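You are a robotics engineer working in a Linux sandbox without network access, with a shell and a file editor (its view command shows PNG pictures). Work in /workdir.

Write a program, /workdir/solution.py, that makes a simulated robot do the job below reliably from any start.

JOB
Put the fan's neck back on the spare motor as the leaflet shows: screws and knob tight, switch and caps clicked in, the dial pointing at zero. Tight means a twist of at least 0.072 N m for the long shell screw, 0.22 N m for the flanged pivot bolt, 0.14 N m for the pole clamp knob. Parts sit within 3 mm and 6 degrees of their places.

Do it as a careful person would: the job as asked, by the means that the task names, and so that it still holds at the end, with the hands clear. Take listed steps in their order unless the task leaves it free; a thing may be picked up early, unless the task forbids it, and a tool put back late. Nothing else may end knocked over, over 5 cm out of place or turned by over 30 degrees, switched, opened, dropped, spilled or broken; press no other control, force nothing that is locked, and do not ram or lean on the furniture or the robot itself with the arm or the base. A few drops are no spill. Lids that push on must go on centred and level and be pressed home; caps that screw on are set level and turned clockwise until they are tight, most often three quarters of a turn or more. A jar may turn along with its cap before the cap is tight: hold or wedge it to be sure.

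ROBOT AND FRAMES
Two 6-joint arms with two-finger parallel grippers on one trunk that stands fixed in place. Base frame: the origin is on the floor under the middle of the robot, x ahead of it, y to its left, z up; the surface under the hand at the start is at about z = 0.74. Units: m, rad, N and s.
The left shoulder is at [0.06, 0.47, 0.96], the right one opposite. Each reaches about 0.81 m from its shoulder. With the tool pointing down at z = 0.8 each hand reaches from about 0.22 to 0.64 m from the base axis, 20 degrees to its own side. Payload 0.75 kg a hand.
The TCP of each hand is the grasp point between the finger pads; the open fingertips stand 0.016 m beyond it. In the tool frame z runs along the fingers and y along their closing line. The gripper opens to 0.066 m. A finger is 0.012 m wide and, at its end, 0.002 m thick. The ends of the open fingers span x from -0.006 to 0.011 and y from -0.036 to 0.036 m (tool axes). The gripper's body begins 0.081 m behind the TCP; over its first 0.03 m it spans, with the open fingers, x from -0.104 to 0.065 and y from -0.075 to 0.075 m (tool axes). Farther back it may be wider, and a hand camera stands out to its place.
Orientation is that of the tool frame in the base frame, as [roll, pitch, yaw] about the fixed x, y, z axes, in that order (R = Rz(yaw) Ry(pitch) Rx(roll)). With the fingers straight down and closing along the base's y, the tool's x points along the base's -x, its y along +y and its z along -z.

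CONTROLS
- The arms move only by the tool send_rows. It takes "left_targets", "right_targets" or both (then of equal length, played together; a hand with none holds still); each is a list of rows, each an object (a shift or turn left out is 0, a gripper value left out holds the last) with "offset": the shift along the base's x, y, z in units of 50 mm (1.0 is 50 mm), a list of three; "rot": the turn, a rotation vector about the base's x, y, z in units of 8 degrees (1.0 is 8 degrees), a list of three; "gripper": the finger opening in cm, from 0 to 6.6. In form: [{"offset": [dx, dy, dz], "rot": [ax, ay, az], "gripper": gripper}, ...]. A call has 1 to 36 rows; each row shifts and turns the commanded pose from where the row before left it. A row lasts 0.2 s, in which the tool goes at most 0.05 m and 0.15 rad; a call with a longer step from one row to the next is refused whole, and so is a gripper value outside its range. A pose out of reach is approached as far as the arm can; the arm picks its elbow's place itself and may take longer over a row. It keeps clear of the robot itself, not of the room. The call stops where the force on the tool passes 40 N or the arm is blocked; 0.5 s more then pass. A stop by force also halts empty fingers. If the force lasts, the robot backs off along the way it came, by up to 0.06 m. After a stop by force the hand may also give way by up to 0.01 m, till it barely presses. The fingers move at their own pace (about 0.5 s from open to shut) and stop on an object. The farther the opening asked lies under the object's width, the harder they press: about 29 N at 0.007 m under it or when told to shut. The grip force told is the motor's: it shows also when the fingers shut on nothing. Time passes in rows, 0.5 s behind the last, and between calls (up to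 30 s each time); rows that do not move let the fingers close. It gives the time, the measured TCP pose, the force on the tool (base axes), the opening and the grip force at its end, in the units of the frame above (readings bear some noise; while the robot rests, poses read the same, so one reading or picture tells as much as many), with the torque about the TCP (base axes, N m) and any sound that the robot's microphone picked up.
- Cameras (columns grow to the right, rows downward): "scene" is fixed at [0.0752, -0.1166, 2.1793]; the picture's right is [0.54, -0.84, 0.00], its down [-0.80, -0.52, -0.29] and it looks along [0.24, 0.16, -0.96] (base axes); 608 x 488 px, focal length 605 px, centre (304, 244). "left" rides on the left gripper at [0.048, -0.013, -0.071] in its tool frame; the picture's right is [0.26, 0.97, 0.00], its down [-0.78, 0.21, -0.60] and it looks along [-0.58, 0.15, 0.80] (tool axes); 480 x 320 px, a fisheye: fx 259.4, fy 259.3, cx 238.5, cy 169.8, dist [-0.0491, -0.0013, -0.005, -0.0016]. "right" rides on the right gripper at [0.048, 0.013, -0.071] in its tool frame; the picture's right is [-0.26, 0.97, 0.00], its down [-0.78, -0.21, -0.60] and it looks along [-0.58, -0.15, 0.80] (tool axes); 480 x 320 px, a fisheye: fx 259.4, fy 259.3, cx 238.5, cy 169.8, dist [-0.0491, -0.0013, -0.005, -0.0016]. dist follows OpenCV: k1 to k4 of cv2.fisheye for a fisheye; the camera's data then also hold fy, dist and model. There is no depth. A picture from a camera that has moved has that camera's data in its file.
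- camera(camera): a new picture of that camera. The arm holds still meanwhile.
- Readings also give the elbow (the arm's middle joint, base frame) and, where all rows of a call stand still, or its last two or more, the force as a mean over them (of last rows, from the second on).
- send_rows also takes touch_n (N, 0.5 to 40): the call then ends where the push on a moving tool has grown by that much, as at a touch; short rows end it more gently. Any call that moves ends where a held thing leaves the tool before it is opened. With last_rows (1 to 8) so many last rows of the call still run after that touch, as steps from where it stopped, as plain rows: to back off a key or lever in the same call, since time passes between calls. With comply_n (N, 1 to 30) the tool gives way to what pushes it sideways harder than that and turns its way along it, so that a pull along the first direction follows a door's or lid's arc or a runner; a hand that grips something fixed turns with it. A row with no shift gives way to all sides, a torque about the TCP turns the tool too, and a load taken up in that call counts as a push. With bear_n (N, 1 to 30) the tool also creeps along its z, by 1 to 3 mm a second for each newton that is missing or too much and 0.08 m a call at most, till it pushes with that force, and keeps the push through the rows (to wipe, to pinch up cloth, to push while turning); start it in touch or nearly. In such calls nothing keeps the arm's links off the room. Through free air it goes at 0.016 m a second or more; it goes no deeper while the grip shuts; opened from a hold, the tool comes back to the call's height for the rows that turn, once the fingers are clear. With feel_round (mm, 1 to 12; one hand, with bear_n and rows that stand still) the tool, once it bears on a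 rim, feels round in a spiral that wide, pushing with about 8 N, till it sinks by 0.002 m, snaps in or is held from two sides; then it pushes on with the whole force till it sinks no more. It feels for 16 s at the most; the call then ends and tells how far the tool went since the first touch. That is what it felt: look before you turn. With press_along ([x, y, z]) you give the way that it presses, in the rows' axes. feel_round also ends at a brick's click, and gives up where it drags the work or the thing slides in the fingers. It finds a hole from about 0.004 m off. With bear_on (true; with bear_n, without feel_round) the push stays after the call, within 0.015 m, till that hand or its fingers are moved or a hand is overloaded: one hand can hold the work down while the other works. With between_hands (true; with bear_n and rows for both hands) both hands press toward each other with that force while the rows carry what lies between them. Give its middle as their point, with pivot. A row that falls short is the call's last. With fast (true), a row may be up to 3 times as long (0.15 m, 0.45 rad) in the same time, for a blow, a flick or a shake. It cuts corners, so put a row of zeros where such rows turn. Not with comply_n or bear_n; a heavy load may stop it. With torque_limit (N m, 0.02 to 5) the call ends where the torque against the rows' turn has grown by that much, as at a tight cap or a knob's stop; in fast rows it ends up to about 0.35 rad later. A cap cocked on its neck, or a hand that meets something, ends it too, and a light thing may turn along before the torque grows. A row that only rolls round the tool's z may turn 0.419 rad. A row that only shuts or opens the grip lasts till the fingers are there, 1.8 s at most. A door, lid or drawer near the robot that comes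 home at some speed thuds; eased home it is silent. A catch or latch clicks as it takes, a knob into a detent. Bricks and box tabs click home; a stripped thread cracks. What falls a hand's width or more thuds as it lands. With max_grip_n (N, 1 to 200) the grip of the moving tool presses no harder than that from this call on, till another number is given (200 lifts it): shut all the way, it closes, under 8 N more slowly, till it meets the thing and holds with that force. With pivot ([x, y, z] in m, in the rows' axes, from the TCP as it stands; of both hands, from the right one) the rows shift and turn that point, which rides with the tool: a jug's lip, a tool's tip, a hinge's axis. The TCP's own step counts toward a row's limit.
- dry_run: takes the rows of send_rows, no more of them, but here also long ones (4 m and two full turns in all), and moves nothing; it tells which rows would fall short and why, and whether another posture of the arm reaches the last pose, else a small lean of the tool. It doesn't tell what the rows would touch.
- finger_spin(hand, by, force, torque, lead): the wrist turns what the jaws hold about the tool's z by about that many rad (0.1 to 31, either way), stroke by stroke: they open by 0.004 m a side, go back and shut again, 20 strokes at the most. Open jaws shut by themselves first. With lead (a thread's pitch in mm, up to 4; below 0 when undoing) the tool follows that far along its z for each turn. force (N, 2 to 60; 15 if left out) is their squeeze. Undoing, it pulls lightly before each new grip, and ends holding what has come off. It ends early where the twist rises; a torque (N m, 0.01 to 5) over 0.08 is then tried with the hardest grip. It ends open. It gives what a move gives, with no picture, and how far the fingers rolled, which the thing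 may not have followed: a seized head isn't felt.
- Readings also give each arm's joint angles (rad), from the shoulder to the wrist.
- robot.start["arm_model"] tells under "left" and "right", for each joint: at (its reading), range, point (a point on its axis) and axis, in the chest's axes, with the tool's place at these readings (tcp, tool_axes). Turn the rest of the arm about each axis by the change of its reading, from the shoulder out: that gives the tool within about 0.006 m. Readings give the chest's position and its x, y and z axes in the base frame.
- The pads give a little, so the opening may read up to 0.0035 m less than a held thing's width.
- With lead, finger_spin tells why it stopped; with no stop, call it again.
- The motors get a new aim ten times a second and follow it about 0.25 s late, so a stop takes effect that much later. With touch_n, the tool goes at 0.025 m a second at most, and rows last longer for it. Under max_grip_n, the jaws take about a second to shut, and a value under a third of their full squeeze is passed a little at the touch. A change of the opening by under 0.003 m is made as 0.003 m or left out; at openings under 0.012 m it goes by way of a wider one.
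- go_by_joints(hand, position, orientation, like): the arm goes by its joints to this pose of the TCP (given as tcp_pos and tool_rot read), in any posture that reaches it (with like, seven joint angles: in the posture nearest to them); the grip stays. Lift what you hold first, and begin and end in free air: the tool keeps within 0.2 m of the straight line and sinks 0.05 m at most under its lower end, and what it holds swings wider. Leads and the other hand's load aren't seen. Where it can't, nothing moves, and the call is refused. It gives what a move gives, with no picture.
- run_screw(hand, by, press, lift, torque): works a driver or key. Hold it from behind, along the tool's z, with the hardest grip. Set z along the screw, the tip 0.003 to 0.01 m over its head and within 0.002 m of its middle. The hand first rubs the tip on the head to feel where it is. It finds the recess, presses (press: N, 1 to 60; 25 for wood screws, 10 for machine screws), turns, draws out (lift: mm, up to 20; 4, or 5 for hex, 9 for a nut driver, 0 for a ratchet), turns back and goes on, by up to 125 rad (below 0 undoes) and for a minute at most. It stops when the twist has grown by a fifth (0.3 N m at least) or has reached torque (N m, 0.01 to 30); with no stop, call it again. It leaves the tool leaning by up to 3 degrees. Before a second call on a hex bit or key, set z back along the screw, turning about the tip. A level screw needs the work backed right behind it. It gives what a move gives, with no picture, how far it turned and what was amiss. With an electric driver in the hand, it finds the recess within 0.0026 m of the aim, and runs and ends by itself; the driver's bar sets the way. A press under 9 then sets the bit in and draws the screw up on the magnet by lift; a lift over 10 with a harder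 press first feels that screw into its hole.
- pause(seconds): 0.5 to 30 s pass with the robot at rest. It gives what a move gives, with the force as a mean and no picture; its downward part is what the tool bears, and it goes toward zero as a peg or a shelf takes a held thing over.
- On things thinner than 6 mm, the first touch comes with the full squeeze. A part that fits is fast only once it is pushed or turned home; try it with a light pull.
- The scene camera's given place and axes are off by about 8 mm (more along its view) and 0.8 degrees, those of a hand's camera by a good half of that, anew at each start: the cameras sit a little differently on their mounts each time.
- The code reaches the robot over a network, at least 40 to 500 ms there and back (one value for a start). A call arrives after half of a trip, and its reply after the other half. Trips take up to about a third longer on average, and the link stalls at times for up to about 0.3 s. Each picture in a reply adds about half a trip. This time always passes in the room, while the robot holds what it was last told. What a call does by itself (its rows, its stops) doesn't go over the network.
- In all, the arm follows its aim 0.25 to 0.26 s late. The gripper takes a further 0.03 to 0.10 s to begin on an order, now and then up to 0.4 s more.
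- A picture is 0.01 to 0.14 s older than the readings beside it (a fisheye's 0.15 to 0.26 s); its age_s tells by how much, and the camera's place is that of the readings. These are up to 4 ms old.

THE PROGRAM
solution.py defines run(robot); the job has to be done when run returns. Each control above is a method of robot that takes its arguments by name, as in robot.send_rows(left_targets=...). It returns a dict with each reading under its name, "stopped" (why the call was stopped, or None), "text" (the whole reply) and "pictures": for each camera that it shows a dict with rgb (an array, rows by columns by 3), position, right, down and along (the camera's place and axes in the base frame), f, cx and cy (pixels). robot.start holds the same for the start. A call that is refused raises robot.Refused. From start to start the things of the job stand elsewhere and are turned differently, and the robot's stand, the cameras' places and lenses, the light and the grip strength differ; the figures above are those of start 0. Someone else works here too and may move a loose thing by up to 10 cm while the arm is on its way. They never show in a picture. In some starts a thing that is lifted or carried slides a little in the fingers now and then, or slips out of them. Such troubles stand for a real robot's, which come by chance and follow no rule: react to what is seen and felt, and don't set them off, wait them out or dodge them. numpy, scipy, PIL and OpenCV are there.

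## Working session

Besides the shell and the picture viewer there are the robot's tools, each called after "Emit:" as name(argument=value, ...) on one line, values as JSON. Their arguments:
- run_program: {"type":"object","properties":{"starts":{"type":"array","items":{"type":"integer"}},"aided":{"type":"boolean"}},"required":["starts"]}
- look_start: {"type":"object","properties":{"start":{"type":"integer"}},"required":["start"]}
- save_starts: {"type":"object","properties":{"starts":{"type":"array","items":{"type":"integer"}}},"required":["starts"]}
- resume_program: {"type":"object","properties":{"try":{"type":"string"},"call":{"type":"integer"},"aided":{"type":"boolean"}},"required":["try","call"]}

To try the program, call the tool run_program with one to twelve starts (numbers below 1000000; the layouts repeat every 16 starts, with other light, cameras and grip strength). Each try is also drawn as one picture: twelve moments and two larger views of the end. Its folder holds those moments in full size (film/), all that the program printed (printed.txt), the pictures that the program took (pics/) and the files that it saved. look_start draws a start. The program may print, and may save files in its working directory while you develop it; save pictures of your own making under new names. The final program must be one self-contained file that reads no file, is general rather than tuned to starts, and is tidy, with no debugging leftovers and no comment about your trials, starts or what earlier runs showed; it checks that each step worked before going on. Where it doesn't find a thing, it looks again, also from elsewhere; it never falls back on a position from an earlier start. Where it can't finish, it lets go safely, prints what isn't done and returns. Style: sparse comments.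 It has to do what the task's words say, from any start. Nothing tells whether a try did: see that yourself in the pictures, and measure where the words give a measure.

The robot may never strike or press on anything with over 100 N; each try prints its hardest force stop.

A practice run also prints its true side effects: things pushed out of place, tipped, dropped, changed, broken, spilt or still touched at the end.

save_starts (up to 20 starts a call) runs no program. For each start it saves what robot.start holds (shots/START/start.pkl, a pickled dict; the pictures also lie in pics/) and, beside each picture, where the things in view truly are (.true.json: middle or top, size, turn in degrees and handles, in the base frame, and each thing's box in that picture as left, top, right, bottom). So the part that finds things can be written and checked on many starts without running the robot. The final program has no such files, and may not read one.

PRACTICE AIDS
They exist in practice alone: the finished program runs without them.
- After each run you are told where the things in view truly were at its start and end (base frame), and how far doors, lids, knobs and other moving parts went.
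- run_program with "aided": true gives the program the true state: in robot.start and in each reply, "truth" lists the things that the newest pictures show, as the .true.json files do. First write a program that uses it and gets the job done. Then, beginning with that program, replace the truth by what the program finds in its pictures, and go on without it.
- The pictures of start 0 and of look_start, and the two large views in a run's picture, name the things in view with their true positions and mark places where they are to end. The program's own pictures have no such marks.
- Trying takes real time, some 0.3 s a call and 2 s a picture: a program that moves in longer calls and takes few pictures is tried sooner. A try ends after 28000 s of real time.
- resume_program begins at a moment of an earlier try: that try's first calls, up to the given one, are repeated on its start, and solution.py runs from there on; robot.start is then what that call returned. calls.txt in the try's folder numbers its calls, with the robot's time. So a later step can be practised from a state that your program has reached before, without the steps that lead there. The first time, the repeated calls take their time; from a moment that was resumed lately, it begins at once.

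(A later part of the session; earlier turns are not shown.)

```bash
cd /workdir; cat src/i_driver.py; cat dev/m_job.py
```

```text
# ---------------------------------------------------------------- the screwdriver

COLLAR, HANDLE, SUNK = 109 * MM, 153 * MM, 64 * MM
STROKE, FREE_TWIST = 5.3, 0.045


class Driving(Search):
    """The right hand fetches the screwdriver by its collar; the left one, which reaches the neck, takes it from behind."""

    meeting = collar_grip = None

    def first_free(self, arm, tools, moves, things, load=None, enough=15 * MM):
        """The first of some tool poses that leaves the hand room, also after each of some moves, or else the roomiest."""
        spare = np.full(len(tools), enough)
        for poses in (tools, *(move(tools) for move in moves)):
            q = arm.joints(poses)
            ok = arm.allows(q) & (arm.stretch(q) < REACH - 12 * MM) & (np.abs(q[:, 5]) < 2.8) & (q[:, 4] > 0.5) & (spare > 0)
            spare[~ok] = -1
            if ok.any():
                spare[ok] = np.minimum(spare[ok], self.clearance(arm, q[ok], 50 * MM, things, load, enough))
        if spare.max() < 0:
            raise Trouble("there is no room to handle the screwdriver")
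        return tools[spare.argmax()]

    def clasp(self, arm, T, back, point):
        """Takes the screwdriver at T, coming along the fingers."""
        driver, height = self.driver, apply(inv(self.driver.T) @ T, point)[2]
        self.go(arm, T @ pose(-back * EZ), WIDEST)
        if self.refine(driver, [self.look(arm)], (2, 2, 1), (1.5, 1.5, 5), (3, 2, 1)).score < 0.25:
            raise Trouble("the screwdriver isn't where it was")
        T = pose(apply(driver.T, height * EZ) - apply(T, point)) @ T
        arm.glide(T, 12 * MM, opening=46 * MM)
        arm.trim(T, point)
        arm.grip(0)
        note("gripped", arm, T, point)
        if arm.width < 15 * MM:
            raise Trouble("the screwdriver isn't in the fingers")
        grasp = inv(arm.tool) @ driver.T
        arm.held, arm.grasp = driver, pose(-apply(grasp, height * EZ) * EY) @ grasp

    def unclasp(self, arm, back):
        arm.grip(46 * MM)
        arm.held = None
        arm.glide(arm.tool @ pose(-back * EZ), 12 * MM)

    def hold_out(self, arm, T):
        self.go(arm, T)
        self.check_grasp(arm, self.look(arm))
        self.driver.T, self.busy = arm.tool @ arm.grasp, self.arms[arm is self.arms[0]]

    def draw_driver(self):
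        """Lifts the screwdriver out of its block with the right hand."""
        arm = self.busy = self.arms[1]
        collar = pose(apply(self.driver.T, COLLAR * EZ))
        tools = np.array([collar @ turn(EZ, yaw) @ turn(EY, -tilt) @ turn(EX, 180) @ pose(-PAD)
                          for tilt in (70, 64, 58) for yaw in (98, 90, 82, 10, 0)])
        T = self.first_free(arm, tools, (lambda T: lifted(T, 90 * MM), lambda T: T @ shift(z=-55)), self.things(self.driver), enough=8 * MM)
        self.clasp(arm, T, 55 * MM, PAD)
        T, self.collar_grip = arm.tool, inv(arm.grasp)
        arm.draw_out(SUNK - 10 * MM, 6 * MM)
        arm.glide(lifted(T, 90 * MM), free=False)
        self.check_grasp(arm, self.look(arm))

    def pass_left(self):
        left, right = self.arms
        held = pose(R=right.tool[:3, :3]) @ pose(-right.grasp[:3, 3])
        tools = np.array([pose([x, y, TABLE + z]) @ turn(EZ, yaw - heading(held[:3, 2])) @ held for z in (0.07, 0.09)
                          for x, y in ((0.28, 0.03), (0.24, 0.02), (0.3, 0.08), (0.22, -0.01)) for yaw in (125, 115, 135)])
        load = apply(right.grasp, self.driver.points)
        self.hold_out(right, self.first_free(right, tools, (lambda T: T @ shift(z=-55),), self.things(), load))
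        self.meeting = self.driver.T
        tools = self.driver.T @ self.driver.turns @ pose(HANDLE * EZ) @ DOWN
        self.clasp(left, self.first_free(left, tools, (lambda T: T @ shift(z=-85),), self.things(self.driver)), 85 * MM, TIP)
        self.unclasp(right, 55 * MM)
        self.check_grasp(left, self.look(left))

    def pass_right(self):
        left, right = self.arms
        self.hold_out(left, self.meeting @ inv(left.grasp))
        self.clasp(right, self.driver.T @ self.collar_grip, 55 * MM, PAD)
        self.unclasp(left, 85 * MM)
        self.check_grasp(right, self.look(right))

    def sheathe_driver(self):
        """Lowers the screwdriver into its block with the right hand."""
        arm, home = self.arms[1], self.bench.T @ DRIVER_HOLE
        self.go(arm, lifted(home @ inv(arm.grasp), 88 * MM))
        for aside in PECKS:
            self.check_grasp(arm, self.look(arm))
            T, tip = pose(1.5 * aside) @ home @ inv(arm.grasp), arm.grasp[:3, 3]
            arm.glide(lifted(T, SUNK + 3 * MM), 3 * MM)
            arm.trim(lifted(T, SUNK + 3 * MM), tip)
            note("gripped", arm, T, tip)
            self.sink(arm, arm.height(T, tip) - 2 * MM, tip, 7 * MM)
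            note("inserted", arm, T, tip)
            if arm.height(T, tip) < SUNK - 20 * MM:
                self.driver.T = home
                return self.unclasp(arm, 55 * MM)
            arm.glide(lifted(T, SUNK + 12 * MM))
        raise Trouble("the screwdriver doesn't go into its block")

    def wield_driver(self):
        left, right = self.arms
        if left.held is None:
            if right.held is None:
                self.draw_driver()
            self.pass_left()
        return left

    def stow_driver(self):
        left, right = self.arms
        if left.held is not None:
            self.pass_right()
        if right.held is not None:
            self.sheathe_driver()
            if self.refine(self.driver, [self.look(right)], (2, 2, 1), (1.5, 1.5, 5), (3, 2, 1)).score < 0.25:
                raise Trouble("the screwdriver doesn't stand in its block")
        return True

    def wind(self, arm, point, end, goal):
        """Rolls the hand on in small steps; tells whether its twist reached a goal before the roll's end."""
        twists = [0]
        while arm.q[5] < end + 0.3 * (twists[-1] > 0.5 * goal):
            arm.roll(max(0.3 * (1 - max(twists[-1] - FREE_TWIST, 0) / goal), 0.03) if twists[-1] < goal else 0.01, point)
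            twists.append(arm.twist())
            if min(twists[-2:]) > goal or arm.width < EMPTY:
                break
        note("stroke", arm, point, np.array(twists) * 100, [arm.torque[2] * 100])
        return min(twists[-2:]) > goal

    def drive(self, key):
        """Tightens a screw with the screwdriver."""
        arm, thread, misses = self.wield_driver(), SEATS[key].thread, 0
        for _ in range(10):
            self.go(arm, lifted(self.stance(apply(self.seat_of(key), EZ * thread.head), arm.grasp[:3, 3], 14 * MM, [arm], -1.2)[1], 12 * MM))
            self.check_seat(arm, key)
            tip = arm.grasp[:3, 3]
            T = self.stance(apply(self.seat_of(key), EZ * thread.head) + PECKS[misses], tip, 14 * MM, [arm], -1.2)[1]
            self.come_down(arm, T, 3 * MM, tip, within=0.5 * MM)
            arm.nudge(np.eye(6)[2] * 1e-6)
            arm.dip(lifted(T, -7 * MM), tip, 2)
            note("stroke", arm, tip, tip * 1e3)
            tight = self.wind(arm, tip, 1.2, 1.4 * thread.torque + 2 * FREE_TWIST)
            misses += arm.height(T, tip) > -0.8 * MM
            note("shot", arm, self.parts[key])
            self.draw_bit(arm, tip)
            if tight:
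                self.check_seat(arm, key)
                return True
        raise Trouble(f"the {self.parts[key].name} doesn't get tight")

    def draw_bit(self, arm, tip):
        """Under a twist the bit wedges in the recess and lifts the work, so it is unwound and wiggled on its way out."""
        arm.roll(-0.05 - max(arm.twist(), 0) / ROLL_STIFFNESS, tip)
        arm.nudge(np.zeros(6), relax=True)
        arm.rise(3 * MM, tip)
        note("shot", arm, self.driver)
        for by in (0.05, -0.05):
            arm.roll(by, tip)
        arm.rise(10 * MM, tip)

    def twirl(self, key):
        """Runs a fastener in with the fingers, stroke by stroke, till it is snug; a knob gets tight that way."""
        part, thread = self.parts[key], SEATS[key].thread
        arm, T = self.stance(apply(self.seat_of(key), EZ * thread.level), hover=22 * MM, roll=-STROKE / 2)
        opening = thread.width + 8.5 * MM
        self.go(arm, lifted(T, 22 * MM), opening)
        self.check_seat(arm, key)
        T = pose(apply(self.seat_of(key), EZ * thread.level) - apply(T, TIP)) @ T
        part.T = self.seat_of(key)
        for stroke in range(14):
            left = thread.turns - part.wound
            gap = max(left, 0) * thread.pitch
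            if stroke:
                arm.grip(opening)
                arm.roll(-STROKE / 2 - arm.q[5])
            else:
                self.come_down(arm, lifted(T, gap * thread.follow), 1 * MM, TIP, opening, 1.5 * MM)
            arm.settle(lifted(T, gap * thread.follow), TIP, 1.1 * MM, 0.6 * MM + 0.4 * gap * (1 - thread.follow))
            arm.nudge(np.zeros(6), relax=True)
            arm.grip(0)
            note("stroke", arm, TIP)
            part.wound += STROKE / (2 * np.pi)
            if left > 1.1:
                arm.roll(STROKE)
            elif self.wind(arm, TIP, STROKE / 2, 2 * FREE_TWIST + 1.4 * thread.torque * (not thread.head)) or thread.head and left < -0.5:
                arm.nudge(np.zeros(6), relax=True)
                self.withdraw(arm)
                return True
        raise Trouble(f"the {part.name} doesn't get tight")
def main(job):
    if not CFG.get('state'):
        job.survey()
        for k,p in job.parts.items(): say('seen',k,p.sure,'MISSING' if p.T is None else off_truth(p,p.T))
    if CFG.get('first'): exec(CFG['first'],globals(),dict(job=job))
    for key in CFG.get('steps',list(SEATS)):
        snapshot(key)
        try:
            if key in CFG.get('exp',()):
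                if not job.parts[key].fitted: job.persist(key,job.advance)
                snapshot('turn_'+key); globals()['exp_'+key](job)
            else: job.fit_part(key)
        except Exception as e:
            say('FAILED',key,e if isinstance(e,Trouble) else traceback.format_exc()); print('FAILED',key,str(e)[:80])
            if any(a.held is job.driver for a in job.arms): break
            try: job.withdraw(job.busy)
            except Exception as e: say('no withdraw',e)
            if key in('lower','upper'): break
        if SPY.truth: say('RESULT',key,off_truth(job.parts[key],job.seat_of(key)))
def exp_screw2(job):
    if job.arms[0].held is None:
        for k in('screw1','screw2'): job.persist(k,job.twirl); snapshot('twirled')
        job.wield_driver(); snapshot('wield')
    for k in('screw1','screw2'): job.persist(k,job.drive)
    snapshot('stow'); job.stow_driver()
```

```bash
cd /workdir; cat src/d_arm.py
```

```text
# ---------------------------------------------------------------- an arm

DOWN = turn(EY, 180)
PAD = np.array([3.0, 0, 13.0]) * MM
TIP = np.array([0, 0, 15.4]) * MM
WIDEST = 66 * MM
REACH = 0.6
# A joint hangs by SAG, trails its aim by PLAY in the way it last moved, and gives by 1 / STIFFNESS under a torque.
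SAG = np.array([0, 20.0, 8.0, 0, 1.0, 0]) * 1e-3
PLAY = np.array([2.5, 15.0, 6.0, 3.0, 3.5, 3.0]) * 1e-3
LEEWAY = np.array([0.05, 0.003, 0.05, 0.05, 0.05, 0.05])
TICK = 1.6e-3
STIFFNESS = np.array([200.0, 430, 430, 100, 100, 50])
ROLL_STIFFNESS = 9.3
# Doubt about the arm's base, its joints' zeros and the camera's mount.
DOUBT = np.r_[np.array([20, 20, 7]) * MM, np.array([0.4, 0.4, 2, 0.6, 0.6, 0.6, 2.5, 2.5, 2.5]) * DEG, [3.5 * MM] * 3, [0.45 * DEG] * 3]
FINGERS = {side: finger_shape(side) for side in (1, -1)}
FAT_FINGERS = {side: finger_shape(side, 0.9) for side in (1, -1)}


class Trouble(Exception):
    """A step went otherwise than planned."""


def spun(axis, angles):
    """Rotations about one coordinate axis, as a stack of poses."""
    i, j = (axis + 1) % 3, (axis + 2) % 3
    T = np.zeros(np.shape(angles) + (4, 4)) + np.eye(4)
    T[..., i, i] = T[..., j, j] = np.cos(angles)
    T[..., j, i] = np.sin(angles)
    T[..., i, j] = -T[..., j, i]
    return T


def small_log(T):
    w = [T[..., 2, 1] - T[..., 1, 2], T[..., 0, 2] - T[..., 2, 0], T[..., 1, 0] - T[..., 0, 1]]
    return np.concatenate([T[..., :3, 3], np.stack(w, -1) / 2], -1)


def lifted(T, height):
    return pose(EZ * height) @ T


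def between(A, B, share):
    return pose(A[:3, 3] + share * (B[:3, 3] - A[:3, 3]), rot(share * rotvec(B[:3, :3] @ A[:3, :3].T)) @ A[:3, :3])


class Arm:
    """Kinematics, calibration and motion. Poses are true ones; joint values are as the motors read them."""

    def __init__(self, robot, side):
        self.robot, self.side = robot, side
        model, chest = robot.start["arm_model"][side], np.array(robot.start["chest position"])
        self.shoulder, elbow, wrist = np.array(model["point"])[[1, 3, 5]] + chest
        tool = pose(model["tcp"] + chest, np.array(model["tool_axes"]).T)
        self.links = norm(elbow - self.shoulder), norm(wrist - elbow), norm(tool[:3, 3] - wrist)
        self.forget()
        real = [0, 1, 3, 4, 5, 6]
        q = self.nominal_joints(tool)
        self.signs = np.sign((self.jacobian(q)[3:].T * np.array(model["axis"])[real]).sum(1))
        self.zeros = q - self.signs * np.array(model["at"])[real]
        self.limits = np.sort(self.zeros + self.signs * np.array(model["range"])[real].T, 0) + [[1], [-1]] * LEEWAY
        self.read(robot.start)
        self.lens = Picture(robot.start["pictures"][side])
        self.mount = inv(self.nominal(self.q)) @ self.lens.T
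        self.aim, self.way, self.lag = self.q, np.zeros(6), -SAG
        self.held, self.grasp, self.clicked = None, None, False

    # kinematics

    def chain(self, q):
        """Frames at the elbow, the wrist and the tool."""
        upper, fore, hand = (pose(EX * length) for length in self.links)
        elbow = pose(self.shoulder) @ spun(2, q[..., 0]) @ spun(1, q[..., 1]) @ upper
        wrist = elbow @ spun(1, q[..., 2]) @ fore
        return elbow, wrist, wrist @ spun(0, q[..., 3]) @ spun(1, q[..., 4]) @ spun(0, q[..., 5]) @ (hand @ spun(1, np.pi / 2))

    def nominal(self, q):
        return self.chain(q)[2]

    def nominal_joints(self, T):
        upper, fore, hand = self.links
        v = T[..., :3, 3] - hand * T[..., :3, 2] - self.shoulder
        waist = np.arctan2(v[..., 1], v[..., 0])
        elbow = np.arccos(np.clip(((v * v).sum(-1) - upper ** 2 - fore ** 2) / (2 * upper * fore), -1, 1))
        shoulder = -np.arctan2(v[..., 2], np.hypot(v[..., 0], v[..., 1])) - np.arctan2(fore * np.sin(elbow), upper + fore * np.cos(elbow))
        M = spun(1, -shoulder - elbow) @ spun(2, -waist) @ T @ spun(1, -np.pi / 2)
        wrist = np.arctan2(M[..., 1, 0], -M[..., 2, 0]), np.arccos(np.clip(M[..., 0, 0], -1, 1)), np.arctan2(M[..., 0, 1], M[..., 0, 2])
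        return np.stack([waist, shoulder, elbow, *wrist], -1)

    def base(self, errors):
        return pose(self.shoulder) @ exp(errors[:6]) @ pose(-self.shoulder)

    def true(self, q, errors=None):
        errors = self.errors if errors is None else errors
        return self.base(errors) @ self.nominal(q + errors[6:12])

    def joints(self, T):
        return self.nominal_joints(inv(self.base(self.errors)) @ T) - self.errors[6:12]

    def stretch(self, q):
        upper, fore, _ = self.links
        return np.sqrt(upper ** 2 + fore ** 2 + 2 * upper * fore * np.cos(q[..., 2]))

    def allows(self, q):
        within = ((q > self.limits[0]) & (q < self.limits[1])).all(-1)
        return within & (self.stretch(q) < REACH) & (self.stretch(q) > 0.17) & (q[..., 4] > 0.2) & (np.abs(q[..., [0, 3]]) < 1.9).all(-1)

    def jacobian(self, q, point=(0, 0, 0)):
        """How a point of the tool moves and turns with each joint, in the room's axes."""
        T = self.true(q + np.vstack([np.zeros(6), np.eye(6) * 1e-6])) @ pose(point)
        return adjoint(pose(R=T[0, :3, :3])) @ small_log(inv(T[0]) @ T[1:]).T / 1e-6

    @property
    def tool(self):
        return self.true(self.q)

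    # calibration

    def forget(self):
        self.errors, self.doubt, self.sightings = np.zeros(18), np.diag(DOUBT ** 2), []

    def eye(self, q, errors=None):
        """The camera's pose in the room, or without joint values in the tool's frame."""
        errors = self.errors if errors is None else errors
        mount = self.mount @ exp(errors[12:])
        return mount if q is None else self.true(q, errors) @ mount

    def eye_jacobian(self, q):
        back = np.linalg.inv(self.eye(q))
        return np.stack([small_log(back @ self.eye(q, self.errors + e)) for e in np.eye(18) * 1e-6], -1) / 1e-6

    def compare(self, picture, shape, T, others, carried=False, **search):
        """Fits a shape whose pose T is known, in the room or on the tool, within the doubt about the camera."""
        A, J = adjoint(inv(T) @ picture.T), self.eye_jacobian(None if carried else picture.q)
        return Fit(shape, T, A @ (2 * J @ self.doubt @ J.T + spread(0.4, 0.12)) @ A.T, [picture], others, **search)

    def learn(self, picture, T, fit, carried=False):
        """Takes a good fit as a measurement of where the camera truly is."""
        if fit.count < 60 or fit.score < 0.27:
            return False
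        q, A = None if carried else picture.q, adjoint(inv(fit.T) @ picture.T)
        information = 0.3 * A.T @ fit.information @ A
        information = np.linalg.solve(np.eye(6) + information @ spread(0.15, 0.05), information)
        self.sightings.append((q, self.eye(q) @ inv(picture.T) @ T @ inv(fit.T) @ picture.T, information))
        self.calibrate()
        self.place(picture)
        return True

    def recentre(self):
        """Shifts and turns all sightings so that the arm's base stands at its own place; returns that change."""
        change = inv(self.base(self.errors * np.isin(range(18), (0, 1, 5))))
        self.sightings = [(q, T if q is None else change @ T, information) for q, T, information in self.sightings]
        self.calibrate()
        return change

    def calibrate(self):
        groups = [[s for s in self.sightings if (s[0] is None) == carried] for carried in (False, True)]
        for _ in range(3):
            H, b = np.diag(DOUBT ** -2), -self.errors / DOUBT ** 2
            for group in filter(None, groups):
                q, seen, information = zip(*group)
                q = None if q[0] is None else np.array(q)
                miss = small_log(np.linalg.inv(self.eye(q)) @ np.array(seen))
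                J = np.broadcast_to(self.eye_jacobian(q), (len(miss), 6, 18))
                chi = np.einsum("ni,nij,nj->n", miss, information, miss)
                weighted = J.transpose(0, 2, 1) @ (np.array(information) / np.sqrt(1 + chi / 8)[:, None, None])
                H, b = H + (weighted @ J).sum(0), b + (weighted @ miss[..., None]).sum(0)[:, 0]
            self.doubt = np.linalg.inv(H)
            self.errors = self.errors + self.doubt @ b

    def place(self, picture):
        picture.T = self.eye(picture.q)
        back = inv(self.eye(None))
        picture.blockers[:2] = [(FAT_FINGERS[s], back @ pose(EY * s * picture.width / 2)) for s in (1, -1)]

    def picture(self):
        picture = Picture(self.robot.camera(camera=self.side)["pictures"][self.side])
        picture.q, picture.width, picture.arm = self.q, self.width, self
        self.place(picture)
        return picture

    def sight_fingers(self, picture):
        solids = [Hull(s.corners / MM + [0, side * picture.width / MM / 2, 0], i == 0)
                  for side in (1, -1) for i, s in enumerate(FINGERS[side].solids)]
        picture.blockers = []
        fit = self.compare(picture, Shape(solids), self.true(picture.q), [], carried=True, **WIDE_SEARCH)
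        self.learn(picture, self.true(picture.q), fit, carried=True)
        self.place(picture)
        return fit

    # motion

    def read(self, reply):
        self.q = self.zeros + self.signs * np.delete(reply[self.side + "_joint angles"], 2)
        self.width = reply[self.side + "_width"]
        self.force, self.torque = np.array(reply[self.side + "_contact_force"]), np.array(reply[self.side + "_ft_torque"])

    def aim_for(self, q, way=0):
        """The aim under which the joints come to rest at q, having moved a given way; the shoulder's load grows with reach."""
        load = np.ones(6)
        load[1] = (self.links[0] * np.cos(q[1]) + self.links[1] * np.cos(q[1] + q[2])) / 0.48
        return q + (self.lag + PLAY * way) * load

    def jump(self, q, mend=True):
        """Goes by the joints, after which the aim is known exactly, whereas rows let it drift."""
        T = self.nominal(q)
        angles = np.arctan2(T[2, 1], T[2, 2]), -np.arcsin(T[2, 0]), np.arctan2(T[1, 0], T[0, 0])
        like = np.insert((q - self.zeros) * self.signs, 2, 0)
        self.moved(q, self.robot.go_by_joints(hand=self.side, position=T[:3, 3].tolist(), orientation=np.array(angles).tolist(),
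                                              like=like.tolist()), mend)

    def moved(self, aim, reply, mend=True):
        self.read(reply)
        self.aim = aim
        self.clicked |= any(line.startswith("heard") and ("snap" in line or "click" in line) for line in reply["text"].splitlines())
        if reply["stopped"]:
            self.aim, self.way = self.q, np.zeros(6)
            if mend:
                with contextlib.suppress(self.robot.Refused):
                    self.jump(self.aim_for(self.q), mend=False)
            raise Trouble(f"the {self.side} arm was stopped")

    def play(self, aims, opening=None, fast=False):
        """Sends joint aims as rows."""
        steps = []
        for a, b in zip([self.aim, *aims], aims):
            way = log(inv(self.nominal(a)) @ self.nominal(b))
            steps += list(np.linspace(a, b, 2 + int(max(norm(way[:3]) / 0.048, norm(way[3:]) / (0.42 if fast else 0.145))))[1:])
        for first in range(0, len(steps), 36):
            part = np.array(steps[first:first + 36])
            T = self.nominal(np.vstack([self.aim, part]))
            rows = [{"offset": ((B[:3, 3] - A[:3, 3]) / 0.05).round(9).tolist(),
                     "rot": (rotvec(B[:3, :3] @ A[:3, :3].T) / (8 * DEG)).round(9).tolist()} for A, B in zip(T, T[1:])]
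            if opening is not None:
                rows[0]["gripper"] = float(np.clip(opening * 100, 0, 6.6))
            self.moved(part[-1], self.robot.send_rows(**{self.side + "_targets": rows}, fast=fast))

    def follow(self, path, opening=None, rest=0, free=True):
        """Moves the joints along a path. In free air, what they fall short by is made up for in later moves."""
        aims, start = [], self.q
        for before, q in zip([start, *path], path):
            self.way = np.clip(self.way + (q - before) / 0.0005, -1, 1)
            aims.append(self.aim_for(q, self.way))
        self.play(aims + aims[-1:] * rest, opening)
        if free:
            short = (path[-1] - self.q) * (np.abs(self.q - start) > 0.006)
            self.lag = np.clip(self.lag + 0.2 * short, -SAG - PLAY, -SAG + PLAY)

    def nudge(self, step, relax=False, ticks=1):
        """A small step of some joints; one that sticks gets a further tick each time. Relaxed, the others don't creep."""
        way = np.sign(step)
        change = way * np.maximum(way * (self.aim_for(self.q + step, 0.85 * way) - self.aim), ticks * TICK)
        if relax:
            change = np.where(way, change, self.aim_for(self.q) - self.aim)
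        self.way = np.where(way, way, self.way * (not relax))
        try:
            self.jump(self.aim + change)
        except self.robot.Refused as e:
            note("refused", e)
            self.play([self.aim + change])

    def grip(self, opening):
        self.play([self.aim], opening)

    def roll(self, by, point=TIP):
        """Rolls the hand clockwise about the line from the wrist through a point of the tool."""
        axis = unit(point + EZ * self.links[2])
        q = self.joints(self.tool @ np.array([about(point, axis * a) for a in np.linspace(0, by, 2 + int(abs(by) / 0.34))]))
        self.play(list(self.aim + np.unwrap(q, axis=0)[1:] - q[0]), fast=True)

    def twist(self):
        """The torque with which the hand rolls clockwise, from how far it trails its aim."""
        return (self.aim[5] - self.q[5]) * ROLL_STIFFNESS

    def paced(self, a, b):
        """A straight way in joint space, cut into rows."""
        shares = np.linspace(0, 1, 41)
        T = self.nominal(a + shares[:, None] * (b - a))
        steps = small_log(np.linalg.inv(T[:-1]) @ T[1:])
        time = np.r_[0, np.cumsum(np.maximum(np.linalg.norm(steps[:, :3], axis=1) / 0.032, np.linalg.norm(steps[:, 3:], axis=1) / 0.1))]
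        return list(a + np.interp(np.linspace(0, time[-1], int(time[-1]) + 2)[1:], time, shares)[:, None] * (b - a))

    def glide(self, T, pace=6 * MM, **how):
        """Moves the tool in a straight line."""
        start = self.tool
        way = log(inv(start) @ T)
        n = 1 + int(max(norm(way[:3]) / pace, norm(way[3:]) / 0.08))
        path = self.joints(np.array([between(start, T, (i + 1) / n) for i in range(n)]))
        if (self.stretch(path) > REACH + 4 * MM).any() or np.abs(np.diff([self.q, *path], axis=0)).max() > 1:
            raise Trouble("that lies out of reach")
        self.follow(list(path), **how)

    def settle(self, T, point=PAD, within=0.45 * MM, height=None, tries=9):
        """Sets the wrist so that the shoulder alone, in going down, takes a point of the tool to its place in T.

        With a tolerance for the height, the elbow takes it there instead, which it does in finer steps.
        """
        joints = [1 if height is None else 2, 3, 4, 5]
        for left in range(tries, -1, -1):
            miss = apply(T, point) - apply(self.tool, point)
            twist = rotvec(T[:3, :3] @ self.tool[:3, :3].T)[2]
            J = self.jacobian(self.q, point)[[0, 1, 2, 5]]
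            if height is not None and abs(miss[2]) < height:
                miss[2] = 0
            step, A = np.zeros(6), J[:, joints]
            step[joints] = np.linalg.solve(A.T @ A + 0.01 ** 2 * np.eye(4), A.T @ np.r_[miss, twist])
            off = np.abs(step) * np.r_[0, 0, 0, np.linalg.norm(J[:2, 3:5], axis=0), 0.045] / within
            off[2] = 0 if height is None else abs(miss[2]) / height
            if off.max() < 1 or not left:
                return
            step *= off >= 1
            if 0 < abs(step[3]) < 0.005:
                step[0], step[3] = step[3] * (J[:2, 3] @ J[:2, 0]) / (J[:2, 0] @ J[:2, 0]), 0
            self.nudge(step, relax=True)

    def trim(self, T, point=PAD, within=1 * MM):
        """Brings all joints to their values for T, till a point of the tool is in its place."""
        for _ in range(6):
            step = self.joints(T) - self.q
            if norm(apply(T, point) - apply(self.tool, point)) < within or np.abs(step).max() < 1.5 * TICK:
                return
            self.nudge(step * (np.abs(step) > 1.5 * TICK), relax=True)

    def draw_out(self, height, step):
        """Lifts a thing out of a narrow hole, each joint aiming only a little ahead, so that it doesn't wedge."""
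        T = self.tool
        for _ in range(40):
            risen = max(self.height(T), 0)
            if risen > height:
                return
            way = self.joints(lifted(T, 1.2 * risen + step)) - self.q
            self.nudge(way * (np.abs(way) > TICK), relax=True)
            note("sink", self, T, PAD)
        raise Trouble("it sticks in its hole")

    def rise(self, height, point=PAD):
        """Lifts the tool by the shoulder alone."""
        T = lifted(self.tool, height)
        for _ in range(6):
            if self.height(T, point) < -0.25 * height:
                self.nudge(np.eye(6)[1] * self.height(T, point) / -self.jacobian(self.q, point)[2, 1], ticks=2)

    def height(self, T, point=PAD):
        return (apply(self.tool, point) - apply(T, point))[2]

    def bears(self):
        return self.force[2] > 8

    def dip(self, T, point=PAD, ticks=1):
        """Lowers the tool by the shoulder till it bears or is down at T; tells how far above T it is then."""
        for _ in range(14):
            left = self.height(T, point)
            if left < 0.6 * MM or self.bears():
                break
            self.nudge(np.eye(6)[1] * min(left, 3 * MM) / -self.jacobian(self.q, point)[2, 1], ticks=ticks)
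            note("sink", self, T, point)
        return self.height(T, point)
```

```bash
cd /workdir; cat src/e_parts.py; cat dev/hooks.py; cat dev/mk.py; cat dev/L
```

```text
# ---------------------------------------------------------------- the parts

ROUND = 24
# Redness and brightness beside the table's wood.
BLACK, WHITE, GREY, STEEL, RED, BROWN, ORANGE = (0, -1.8), (0, 0.9), (0, 0.4), (0, 0), (0.85, -0.9), (0.35, -0.9), (0.35, -0.3)


def hand_points():
    """Points of the shut right hand: place, the way it goes as the jaws open, and the room that it needs."""
    rows = []
    for side, z in itertools.product((1, -1), (15.6, 12, 8, 3, -3, -10, -19, -30, -41)):
        s = (15.6 - z) / 56.6
        for x, y in itertools.product(np.linspace(-3.4 - 5.6 * s, 8.6 + 11.4 * s, 3), (5 * s, 2 + 21 * s)):
            rows.append((x, side * y, z, side, 0.6 + 4 * s))
    rows += [(x, side * y, z, side, 6) for side in (1, -1) for x in (-12, 9, 30) for y, z in ((4, -55), (25, -55), (28, -70))]
    rows += [(x, side * 34, -88, side, 16) for side in (1, -1) for x in (-15, 15)]
    rows += [(x, y, -92, 0, 18) for x in (-22, 0, 22) for y in np.linspace(-46, 46, 5)]
    rows += [(x, y, -98, 0, 18) for x in (-10, 10) for y in (-61, 61)]
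    rows += [(x, y, z, 0, room) for y in (-12, 12) for x, z, room in (
        (-93, -100, 24), (-72, -110, 24), (-45, -118, 22), (-12, -125, 29), (12, -125, 29))]
    rows += [(54, 15, -79, 0, 16), (40, 10, -93, 0, 15)]
    rows += [(0, 0, z, 0, 39) for z in (-150, -175)]
    return np.array(rows) * [MM, MM, MM, 0.5, MM]


HAND = hand_points()


def pinch(z, width, x=0.0, across=(0,), dislike=0.0, askew=0):
    """Places where the pads can close on a part: frame (closing along its y), width, a cost, and how far askew will do to fetch it."""
    return [(shift(x, 0, z) @ (turn(EZ, a) if np.isscalar(a) else a), width * MM, dislike, askew) for a in across]


class Thing:
    """A shape, and T, where it is believed to be."""

    def __init__(self, shape, T=None):
        self.shape, self.T, self.sure = shape, T, False


class Part(Thing):
    """A loose part, the ways it can rest and those it may be set down in. It looks the same after 1 / fold of a turn about its z."""

    def __init__(self, name, shape, fold, colour, pinches, rests=(0,), stays=None):
        super().__init__(shape)
        self.name, self.fold, self.colour, self.fitted, self.wound = name, fold, colour, False, 0.0
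        self.turns = spun(2, np.arange(fold) * 2 * np.pi / fold)
        points = np.vstack([shape.edges(eye)[:, :3] for eye in (EX, EY)])
        self.points = points[np.unique((points / (0.13 * shape.radius)).round(), axis=0, return_index=True)[1]]
        leans = [[turn(EY, r) if np.isscalar(r) else r for r in ways] for ways in (rests, stays or rests[:1])]
        self.rests, self.stays = ([lifted(R, -(points @ R[2, :3]).min()) for R in ways] for ways in leans)
        grips = [(F @ turn(EZ, flip) @ turn(EY, tilt) @ DOWN @ pose(-PAD), *rest)
                 for F, *rest in pinches for flip in ((0, 180) if fold % 2 or F[2, 1] or F[0, 3] else (0,)) for tilt in np.arange(-180, 180, 7.5)]
        grips = [g for g in grips if shape.distance(apply(g[0], HAND[:, :3] + HAND[:, 3:4] * EY * (g[1] + 2 * MM))).min() > 0]
        self.grips, self.widths, self.dislikes, self.askews = map(np.array, zip(*grips))

    def resting(self, T):
        """The rest that is nearest to a pose."""
        return max(self.rests, key=lambda rest: ((T @ self.turns)[:, 2, :3] @ rest[2, :3]).max())

    def settled(self, T, floor):
        """The pose in which it comes to rest when let go at T."""
        rest = self.resting(T)
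        T = max(T @ self.turns, key=lambda T: T[2, :3] @ rest[2, :3])
        R = T @ inv(rest)
        rest = turn(EZ, heading([R[0, 0] + R[1, 1], R[1, 0] - R[0, 1]])) @ rest
        return pose([*(apply(T, self.shape.middle) - apply(rest, self.shape.middle))[:2], floor]) @ rest

    def doubt(self, T, mm, degrees, point=None):
        """Covariance in the part's frame, from deviations about its middle or a point, in the axes that T is given in."""
        A = adjoint(inv(T) @ pose(apply(T, self.shape.middle) if point is None else point))
        A[5] *= self.fold != ROUND
        return A @ spread(mm, degrees) @ A.T


def make_parts():
    around, flat = np.arange(0, 180, 30), turn(EX, 90)
    screws = [Part(f"{side} shell screw", screw_shape(), ROUND, STEEL, pinch(42.5, 8.2) + pinch(24, 4.8, dislike=1, askew=40), (87,))
              for side in ("left", "right")]
    return dict(
        ring=Part("tilt ring", ring_shape(), ROUND, BLACK, pinch(5, 37.4) + pinch(7, 37.4, dislike=0.3)),
        lower=Part("lower shell", lower_shape(), 1, WHITE, pinch(28, 38.6, -59), (0, 180)),
        switch=Part("switch", switch_shape(), 4, BROWN, pinch(18, 27.5) + pinch(14, 27.5, dislike=0.5, askew=20), (0, 90), (0, 90)),
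        terminal=Part("terminal block", terminal_shape(), 2, ORANGE,
                      pinch(16, 13.4, askew=40) + pinch(16, 31.4, across=(90,)), (0, flat, 90)),
        capacitor=Part("capacitor", capacitor_shape(), 2, BLACK, pinch(21, 13.6, askew=40) + pinch(21, 31.7, across=(90,)), (0, flat)),
        sleeve=Part("pole sleeve", sleeve_shape(), ROUND, BLACK, pinch(0, 31.8, askew=40) + pinch(0, 51, across=(flat,), dislike=1, askew=10)
                    + pinch(-17, 31.8, dislike=1, askew=20) + pinch(17, 31.8, dislike=1, askew=20)
                    + pinch(-22, 7, 13.5, (90,), 3, 60) + pinch(22, 7, 13.5, (90,), 3, 60), (90, 0)),
        upper=Part("upper shell", upper_shape(), 1, WHITE, pinch(25, 14.4, -79.5, (90,))),
        screw1=screws[0],
        screw2=screws[1],
        washer=Part("washer", washer_shape(), ROUND, RED, pinch(3.6, 27.4) + pinch(5, 27.4, dislike=0.3) + pinch(6, 27.4, dislike=1)),
        bolt=Part("pivot bolt", bolt_shape(), ROUND, STEEL, pinch(25, 20.8) + pinch(14, 4.6, dislike=1, askew=50)
                  + pinch(26.5, 8, -7, (turn(EY, 19) @ flat,), dislike=2, askew=20), (71, 180), (71, 90)),
        bush=Part("cord bush", bush_shape(), ROUND, BLACK, pinch(13, 15.8), (0, 90, 180), (0, 90)),
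        cap=Part("pivot cap", cap_shape(), ROUND, GREY, pinch(8, 34.6)),
        knob=Part("clamp knob", knob_shape(), 8, BLACK, pinch(22, 29.6, across=(0, 15, 30), askew=20)
                  + pinch(18.5, 29.6, across=(0, 22), dislike=1), (52, 90, 0, 180, 148), (52, 86)),
        dial=Part("dial", dial_shape(), 1, BLACK, pinch(18, 6.4) + pinch(8, 34, across=around, dislike=0.3)),
    )


class Seat:
    """Where a part goes on its base part. It first meets something `entry` millimetres higher, with its point `lead`."""

    def __init__(self, base, T, entry, lead=(0, 0, 0), drop=0.0, push=(), thread=None):
        self.base, self.T, self.push, self.thread = base, T, [v * MM for v in push], thread
        self.entry, self.lead, self.drop = entry * MM, np.array(lead) * MM, drop * MM


class Thread:
    """The twist that a fastener needs, its pitch and turns, the height of its recess if any, and where the fingertips hold it.

    They follow its advance by a share.
    """

    def __init__(self, torque, pitch, turns, head, level, width, follow):
        self.torque, self.turns, self.follow = torque, turns, follow
        self.pitch, self.head, self.level, self.width = np.array([pitch, head, level, width]) * MM


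# In the leaflet's order.
SEATS = dict(
    ring=Seat(None, shift(0, 0, 57.7), 21.5),
    lower=Seat(None, shift(-71.7, 0, 46), 13, (71.7, 0, 20.5)),
    switch=Seat("lower", shift(0, 0, 9.7), 5, push=(27.7, 14)),
    terminal=Seat("lower", shift(26.5, 0, 9.7) @ turn(EZ, 90), 5),
    capacitor=Seat("lower", shift(-26.5, 0, 9.7) @ turn(EZ, 90), 5),
    sleeve=Seat("lower", shift(-77, 0, 29.6) @ turn(EY, 90), 16, drop=5),
    upper=Seat("lower", shift(0, 0, 30), 13),
    screw1=Seat("upper", shift(0, 34.8, -10.8), 40.3, drop=5, thread=Thread(0.072, 0.8, 5.8, 43.9, 42.6, 8.2, 0.5)),
    screw2=Seat("upper", shift(0, -34.8, -10.8), 40.3, drop=5, thread=Thread(0.072, 0.8, 5.8, 43.9, 42.6, 8.2, 0.5)),
    washer=Seat(None, shift(0, 0, 75.9), 3.5),
    bolt=Seat(None, shift(0, 0, 56.3), 23, drop=6, thread=Thread(0.22, 1.0, 5.8, 29.3, 27.2, 9.2, 1)),
    bush=Seat("upper", shift(31, 0, 30.1), 6.3, push=(17.8, 8)),
    cap=Seat(None, shift(0, 0, 75.2), 10, push=(14, 12)),
    knob=Seat("upper", shift(-79.5, 0, 20), 11, drop=5, thread=Thread(0.14, 0.8, 1, 0, 19.5, 31, 0.5)),
    dial=Seat("upper", shift(0, 0, 30.5) @ turn(EZ, 90), 6.5, push=(22.9, 0)),
)


import pickle,time,os,traceback,re
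np.set_printoptions(linewidth=220,suppress=True,precision=1)
cv2.setNumThreads(1)
class Spy:
    def __init__(s,r,n=0): s.r=r; s.start=r.start; s.Refused=r.Refused; s.n=n; s.last=r.start; s.truth=r.start.get('truth'); s.f=open('calls.pkl','wb'); pickle.dump((n,'start',{},r.start),s.f)
    def merge(s,new):
        if new: s.truth=[t for t in s.truth or [] if t['name'] not in [u['name'] for u in new]]+list(new)
    def __getattr__(s,name):
        if name.startswith('__'): raise AttributeError(name)
        def call(**k):
            if time.time()-T0>CFG.get('limit',2400) or s.n-CFG.get('mark',s.n)>CFG.get('calls',260): raise SystemExit('limit')
            r=getattr(s.r,name)(**k); s.n+=1; s.merge(r.get('truth'))
            pickle.dump((s.n,name,k,{a:b for a,b in r.items() if a!='truth' or name=='camera'}),s.f)
            if 'clock' in r:
                s.last=r; t=[l for l in r['text'].split('\n') if l and not re.match(r'(head pan|left_|right_|chest|clock|truth|stops so|left joints allow|right joints allow)',l)]
                if t: say('TEXT',*t)
            return r
        return call
LOGF=None; SPY=None; JOB=None; T0=time.time()
def fmt(v): return ','.join('%.1f'%x for x in np.ravel(v))
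def say(*w):
    print(SPY.n,'%.0fs'%SPY.last['clock'],*[fmt(x) if isinstance(x,np.ndarray) else '%.2f'%x if isinstance(x,float) else x for x in w],file=LOGF,flush=True)
def crop(p,part,T,name,others=()):
    X=apply(inv(p.T)@T,part.shape.middle[None]); k=min(6,150/(max(part.shape.radius*1.1,0.03)/norm(X)*260)); c=p.project(X)[0]
    M=np.array([[-k,0,150+k*c[0]],[0,-k,150+k*c[1]]]); im=cv2.warpAffine(p.rgb[:,:,::-1].copy(),M,(300,300),flags=cv2.INTER_CUBIC); E=p.visible(part.shape,T,list(others),3)
    for q in (p.trace(E,T)[0]@M[:,:2].T+M[:,2] if len(E) else ()): cv2.circle(im,tuple(np.round(q*8).astype(int)),5,(255,255,0),-1,cv2.LINE_AA,3)
    cv2.putText(im,'%d %s'%(SPY.n,name),(3,14),0,0.5,(0,255,0),1); cv2.imwrite('ov/%04d_%s.jpg'%(SPY.n,name.replace(' ','_')),im)
def true_of(part):
    if not SPY.truth: return None
    if part is JOB.driver: return [t for t in SPY.truth if 'driver' in t['name']]
    key=[k for k,p in JOB.parts.items() if p is part][0]; c=[t for t in SPY.truth if NAMES.get(t['name'],'screw' if 'shell screw' in t['name'] else '')==key.rstrip('12')]
    return c
def off_truth(part,T):
    c=true_of(part)
    if not c: return ''
    m=apply(true_bench(SPY.truth)@inv(JOB.bench.T)@T,part.shape.middle); t=min(c,key=lambda t:norm(m-t['centre']))
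    return 'est-true %s tilt %.0f/%s yaw %.0f/%s'%(fmt((m-t['centre'])*1000),angle(T[:3,2],EZ),t['tilt'],heading(T[:3,0]),t['yaw'])
def note(what,*a):
    if what in('refine','grasp'):
        part,pics,fit=a[:3]; T=a[3] if len(a)>3 else part.T; m=part.shape.middle
        say(what,part.name,'n',fit.count,'score',fit.score,'moved',(apply(fit.T,m)-apply(T,m))*1000,rotvec(fit.T[:3,:3]@T[:3,:3].T)/DEG,off_truth(part,fit.T),*a[4:])
        crop(pics[-1],part,fit.T,what+' '+part.name,JOB.things(part))
    elif what in('settled','gripped','sink','press','inserted'):
        arm,T,pt=a; d=apply(arm.tool,pt)-apply(T,pt); j=arm.jacobian(arm.q,pt)[:3,1]
        if what=='settled': d[:2]-=j[:2]/j[2]*d[2]
        if what in('sink','press'): return print('   %s %s Fz%.0f;'%(what[0],fmt(d*1000) if what=='sink' else '%.1f'%((arm.tool[2,3]-TABLE)*1000),arm.force[2]),end='',file=LOGF)
        say(what,d*1000,'rot',rotvec(arm.tool[:3,:3]@T[:3,:3].T)/DEG,'F',arm.force,'w %.1f z %.1f'%(arm.width*1000,(arm.tool[2,3]-TABLE)*1000))
    elif what=='shot': crop(a[0].picture(),a[1],a[1].T,'shot '+a[1].name,JOB.things(a[1]))
    elif what in('found','fingers','screw'): pass
    elif what=='route':
        part,take,stops=a; say(what,part.name,float(take.cost),*([take.arm.side,'via' if stops else 'direct','tilt %.0f slope %.0f w %.0f open %.0f'%(angle(take.tool[:3,2],-EZ),take.tool[2,1]/DEG,part.widths[take.grip]*1e3,take.opening*1e3)] if take.arm else []))
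    elif what=='key': CFG['key']=a[0]
    elif what=='snapshot': snapshot(a[0])
    elif what=='stroke':
        arm,pt=a[:2]; a=(0,*a); key=CFG['key']; part=JOB.parts[key]; c=true_of(part); t=min(c,key=lambda t:norm((true_bench(SPY.truth)@inv(JOB.bench.T)@part.T)[:3,3]-t['centre'])) if c else {}
        say(what,'q5 %.2f w %.1f Fz %.0f'%(arm.q[5],arm.width*1000,arm.force[2]),(apply(arm.tool,pt)-apply(JOB.seat_of(key),EZ*SEATS[key].thread.head))*1000,'tw %.2f'%arm.twist(),t.get('centre'),t.get('yaw'),*[' '.join('%d'%round(x) for x in v) for v in a[3:]])
    elif what=='picture':
        arm=a[0]
        if CFG.get('extra') and arm.held is not None:
            p=arm.picture(); crop(p,arm.held,arm.tool@arm.grasp,'at '+arm.held.name,JOB.things()); say('held',off_truth(arm.held,arm.tool@arm.grasp))
    else: say(what,*a)
ARMKEYS=('errors','doubt','sightings','aim','way','lag','grasp')
def snapshot(key):
    J=JOB; pickle.dump(dict(n=SPY.n,start=SPY.start,truth=SPY.truth,bench=J.bench.T,driver=J.driver.T,memo=(J.meeting,J.collar_grip,{k:p.wound for k,p in J.parts.items()}),leaflet=J.leaflet.T,busy=J.arms.index(J.busy or J.arms[0]),parts={k:(p.T,p.sure,p.fitted) for k,p in J.parts.items()},arms=[{k:getattr(a,k) for k in ARMKEYS} for a in J.arms],held=[[k for k,p in dict(J.parts,driver=J.driver).items() if p is a.held] for a in J.arms]),open('state_%s.pkl'%key,'wb'))
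    CFG['mark']=SPY.n; say('STEP',key,'real %.0f cpu %.0f'%(time.time()-T0,time.process_time()))
def begin(robot):
    global LOGF,SPY,JOB
    CFG.update(CFG.get('by',{}).get(int(os.getcwd().split('start')[-1].split('_')[0]),{}))
    os.makedirs('ov',exist_ok=True); LOGF=open('log.txt','w'); SPY=Spy(robot)
    if CFG.get('state'):
        S=pickle.load(open('/workdir/runs/%s/state_%s.pkl'%CFG['state'],'rb')); SPY.start=S['start']; SPY.n=S['n']; SPY.truth=S.get('truth'); SPY.merge(robot.start.get('truth'))
    JOB=Job(SPY)
    if CFG.get('state'):
        JOB.bench.T=S['bench']; JOB.driver.T=S.get('driver',JOB.bench.T@DRIVER_HOLE)
        JOB.leaflet.T,JOB.leaflet.sure,JOB.busy=S['leaflet'],True,JOB.arms[S['busy']]
        for k,v in S['parts'].items(): JOB.parts[k].T,JOB.parts[k].sure,JOB.parts[k].fitted=v
        for a,d in zip(JOB.arms,S['arms']): a.__dict__.update(d); a.read(robot.start)
        for a,h in zip(JOB.arms,S['held']): a.held=dict(JOB.parts,driver=JOB.driver)[h[0]] if h else None
        if len(S.get('memo') or ())==3:
            JOB.meeting,JOB.collar_grip,w=S['memo']
            for k in w: JOB.parts[k].wound=w[k]
    return JOB
def run(robot):
    job=begin(robot)
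    try: main(job)
    except (Exception,SystemExit): say(traceback.format_exc()); print(traceback.format_exc()[-200:])
    snapshot('end'); SPY.f.close()
# mk.py main.py "dict(...)"  -> development build ; mk.py final -> plain build
import sys,glob,re
src=re.sub(r'~(?=-?\d)','',''.join(open(f).read() for f in sorted(glob.glob('/workdir/src/[a-y]_*.py'))))
R=lambda f:open('/workdir/dev/'+f).read()
open('/workdir/solution.py','w').write("import os\nos.environ['OPENBLAS_NUM_THREADS']='1'\n"+src+R('aid.py')+R('hooks.py')+'CFG=%s\n'%sys.argv[2]+R(sys.argv[1]))
#!/bin/bash
# L run from to [exclude]
sed -n "/${2:-.}/,/${3:-STEP end}/p" /workdir/runs/$1/log.txt | sed 's/.*Fz-\?[0-9]*;//' | grep -v "${4:-settled}" | cut -c1-${W:-170}
```

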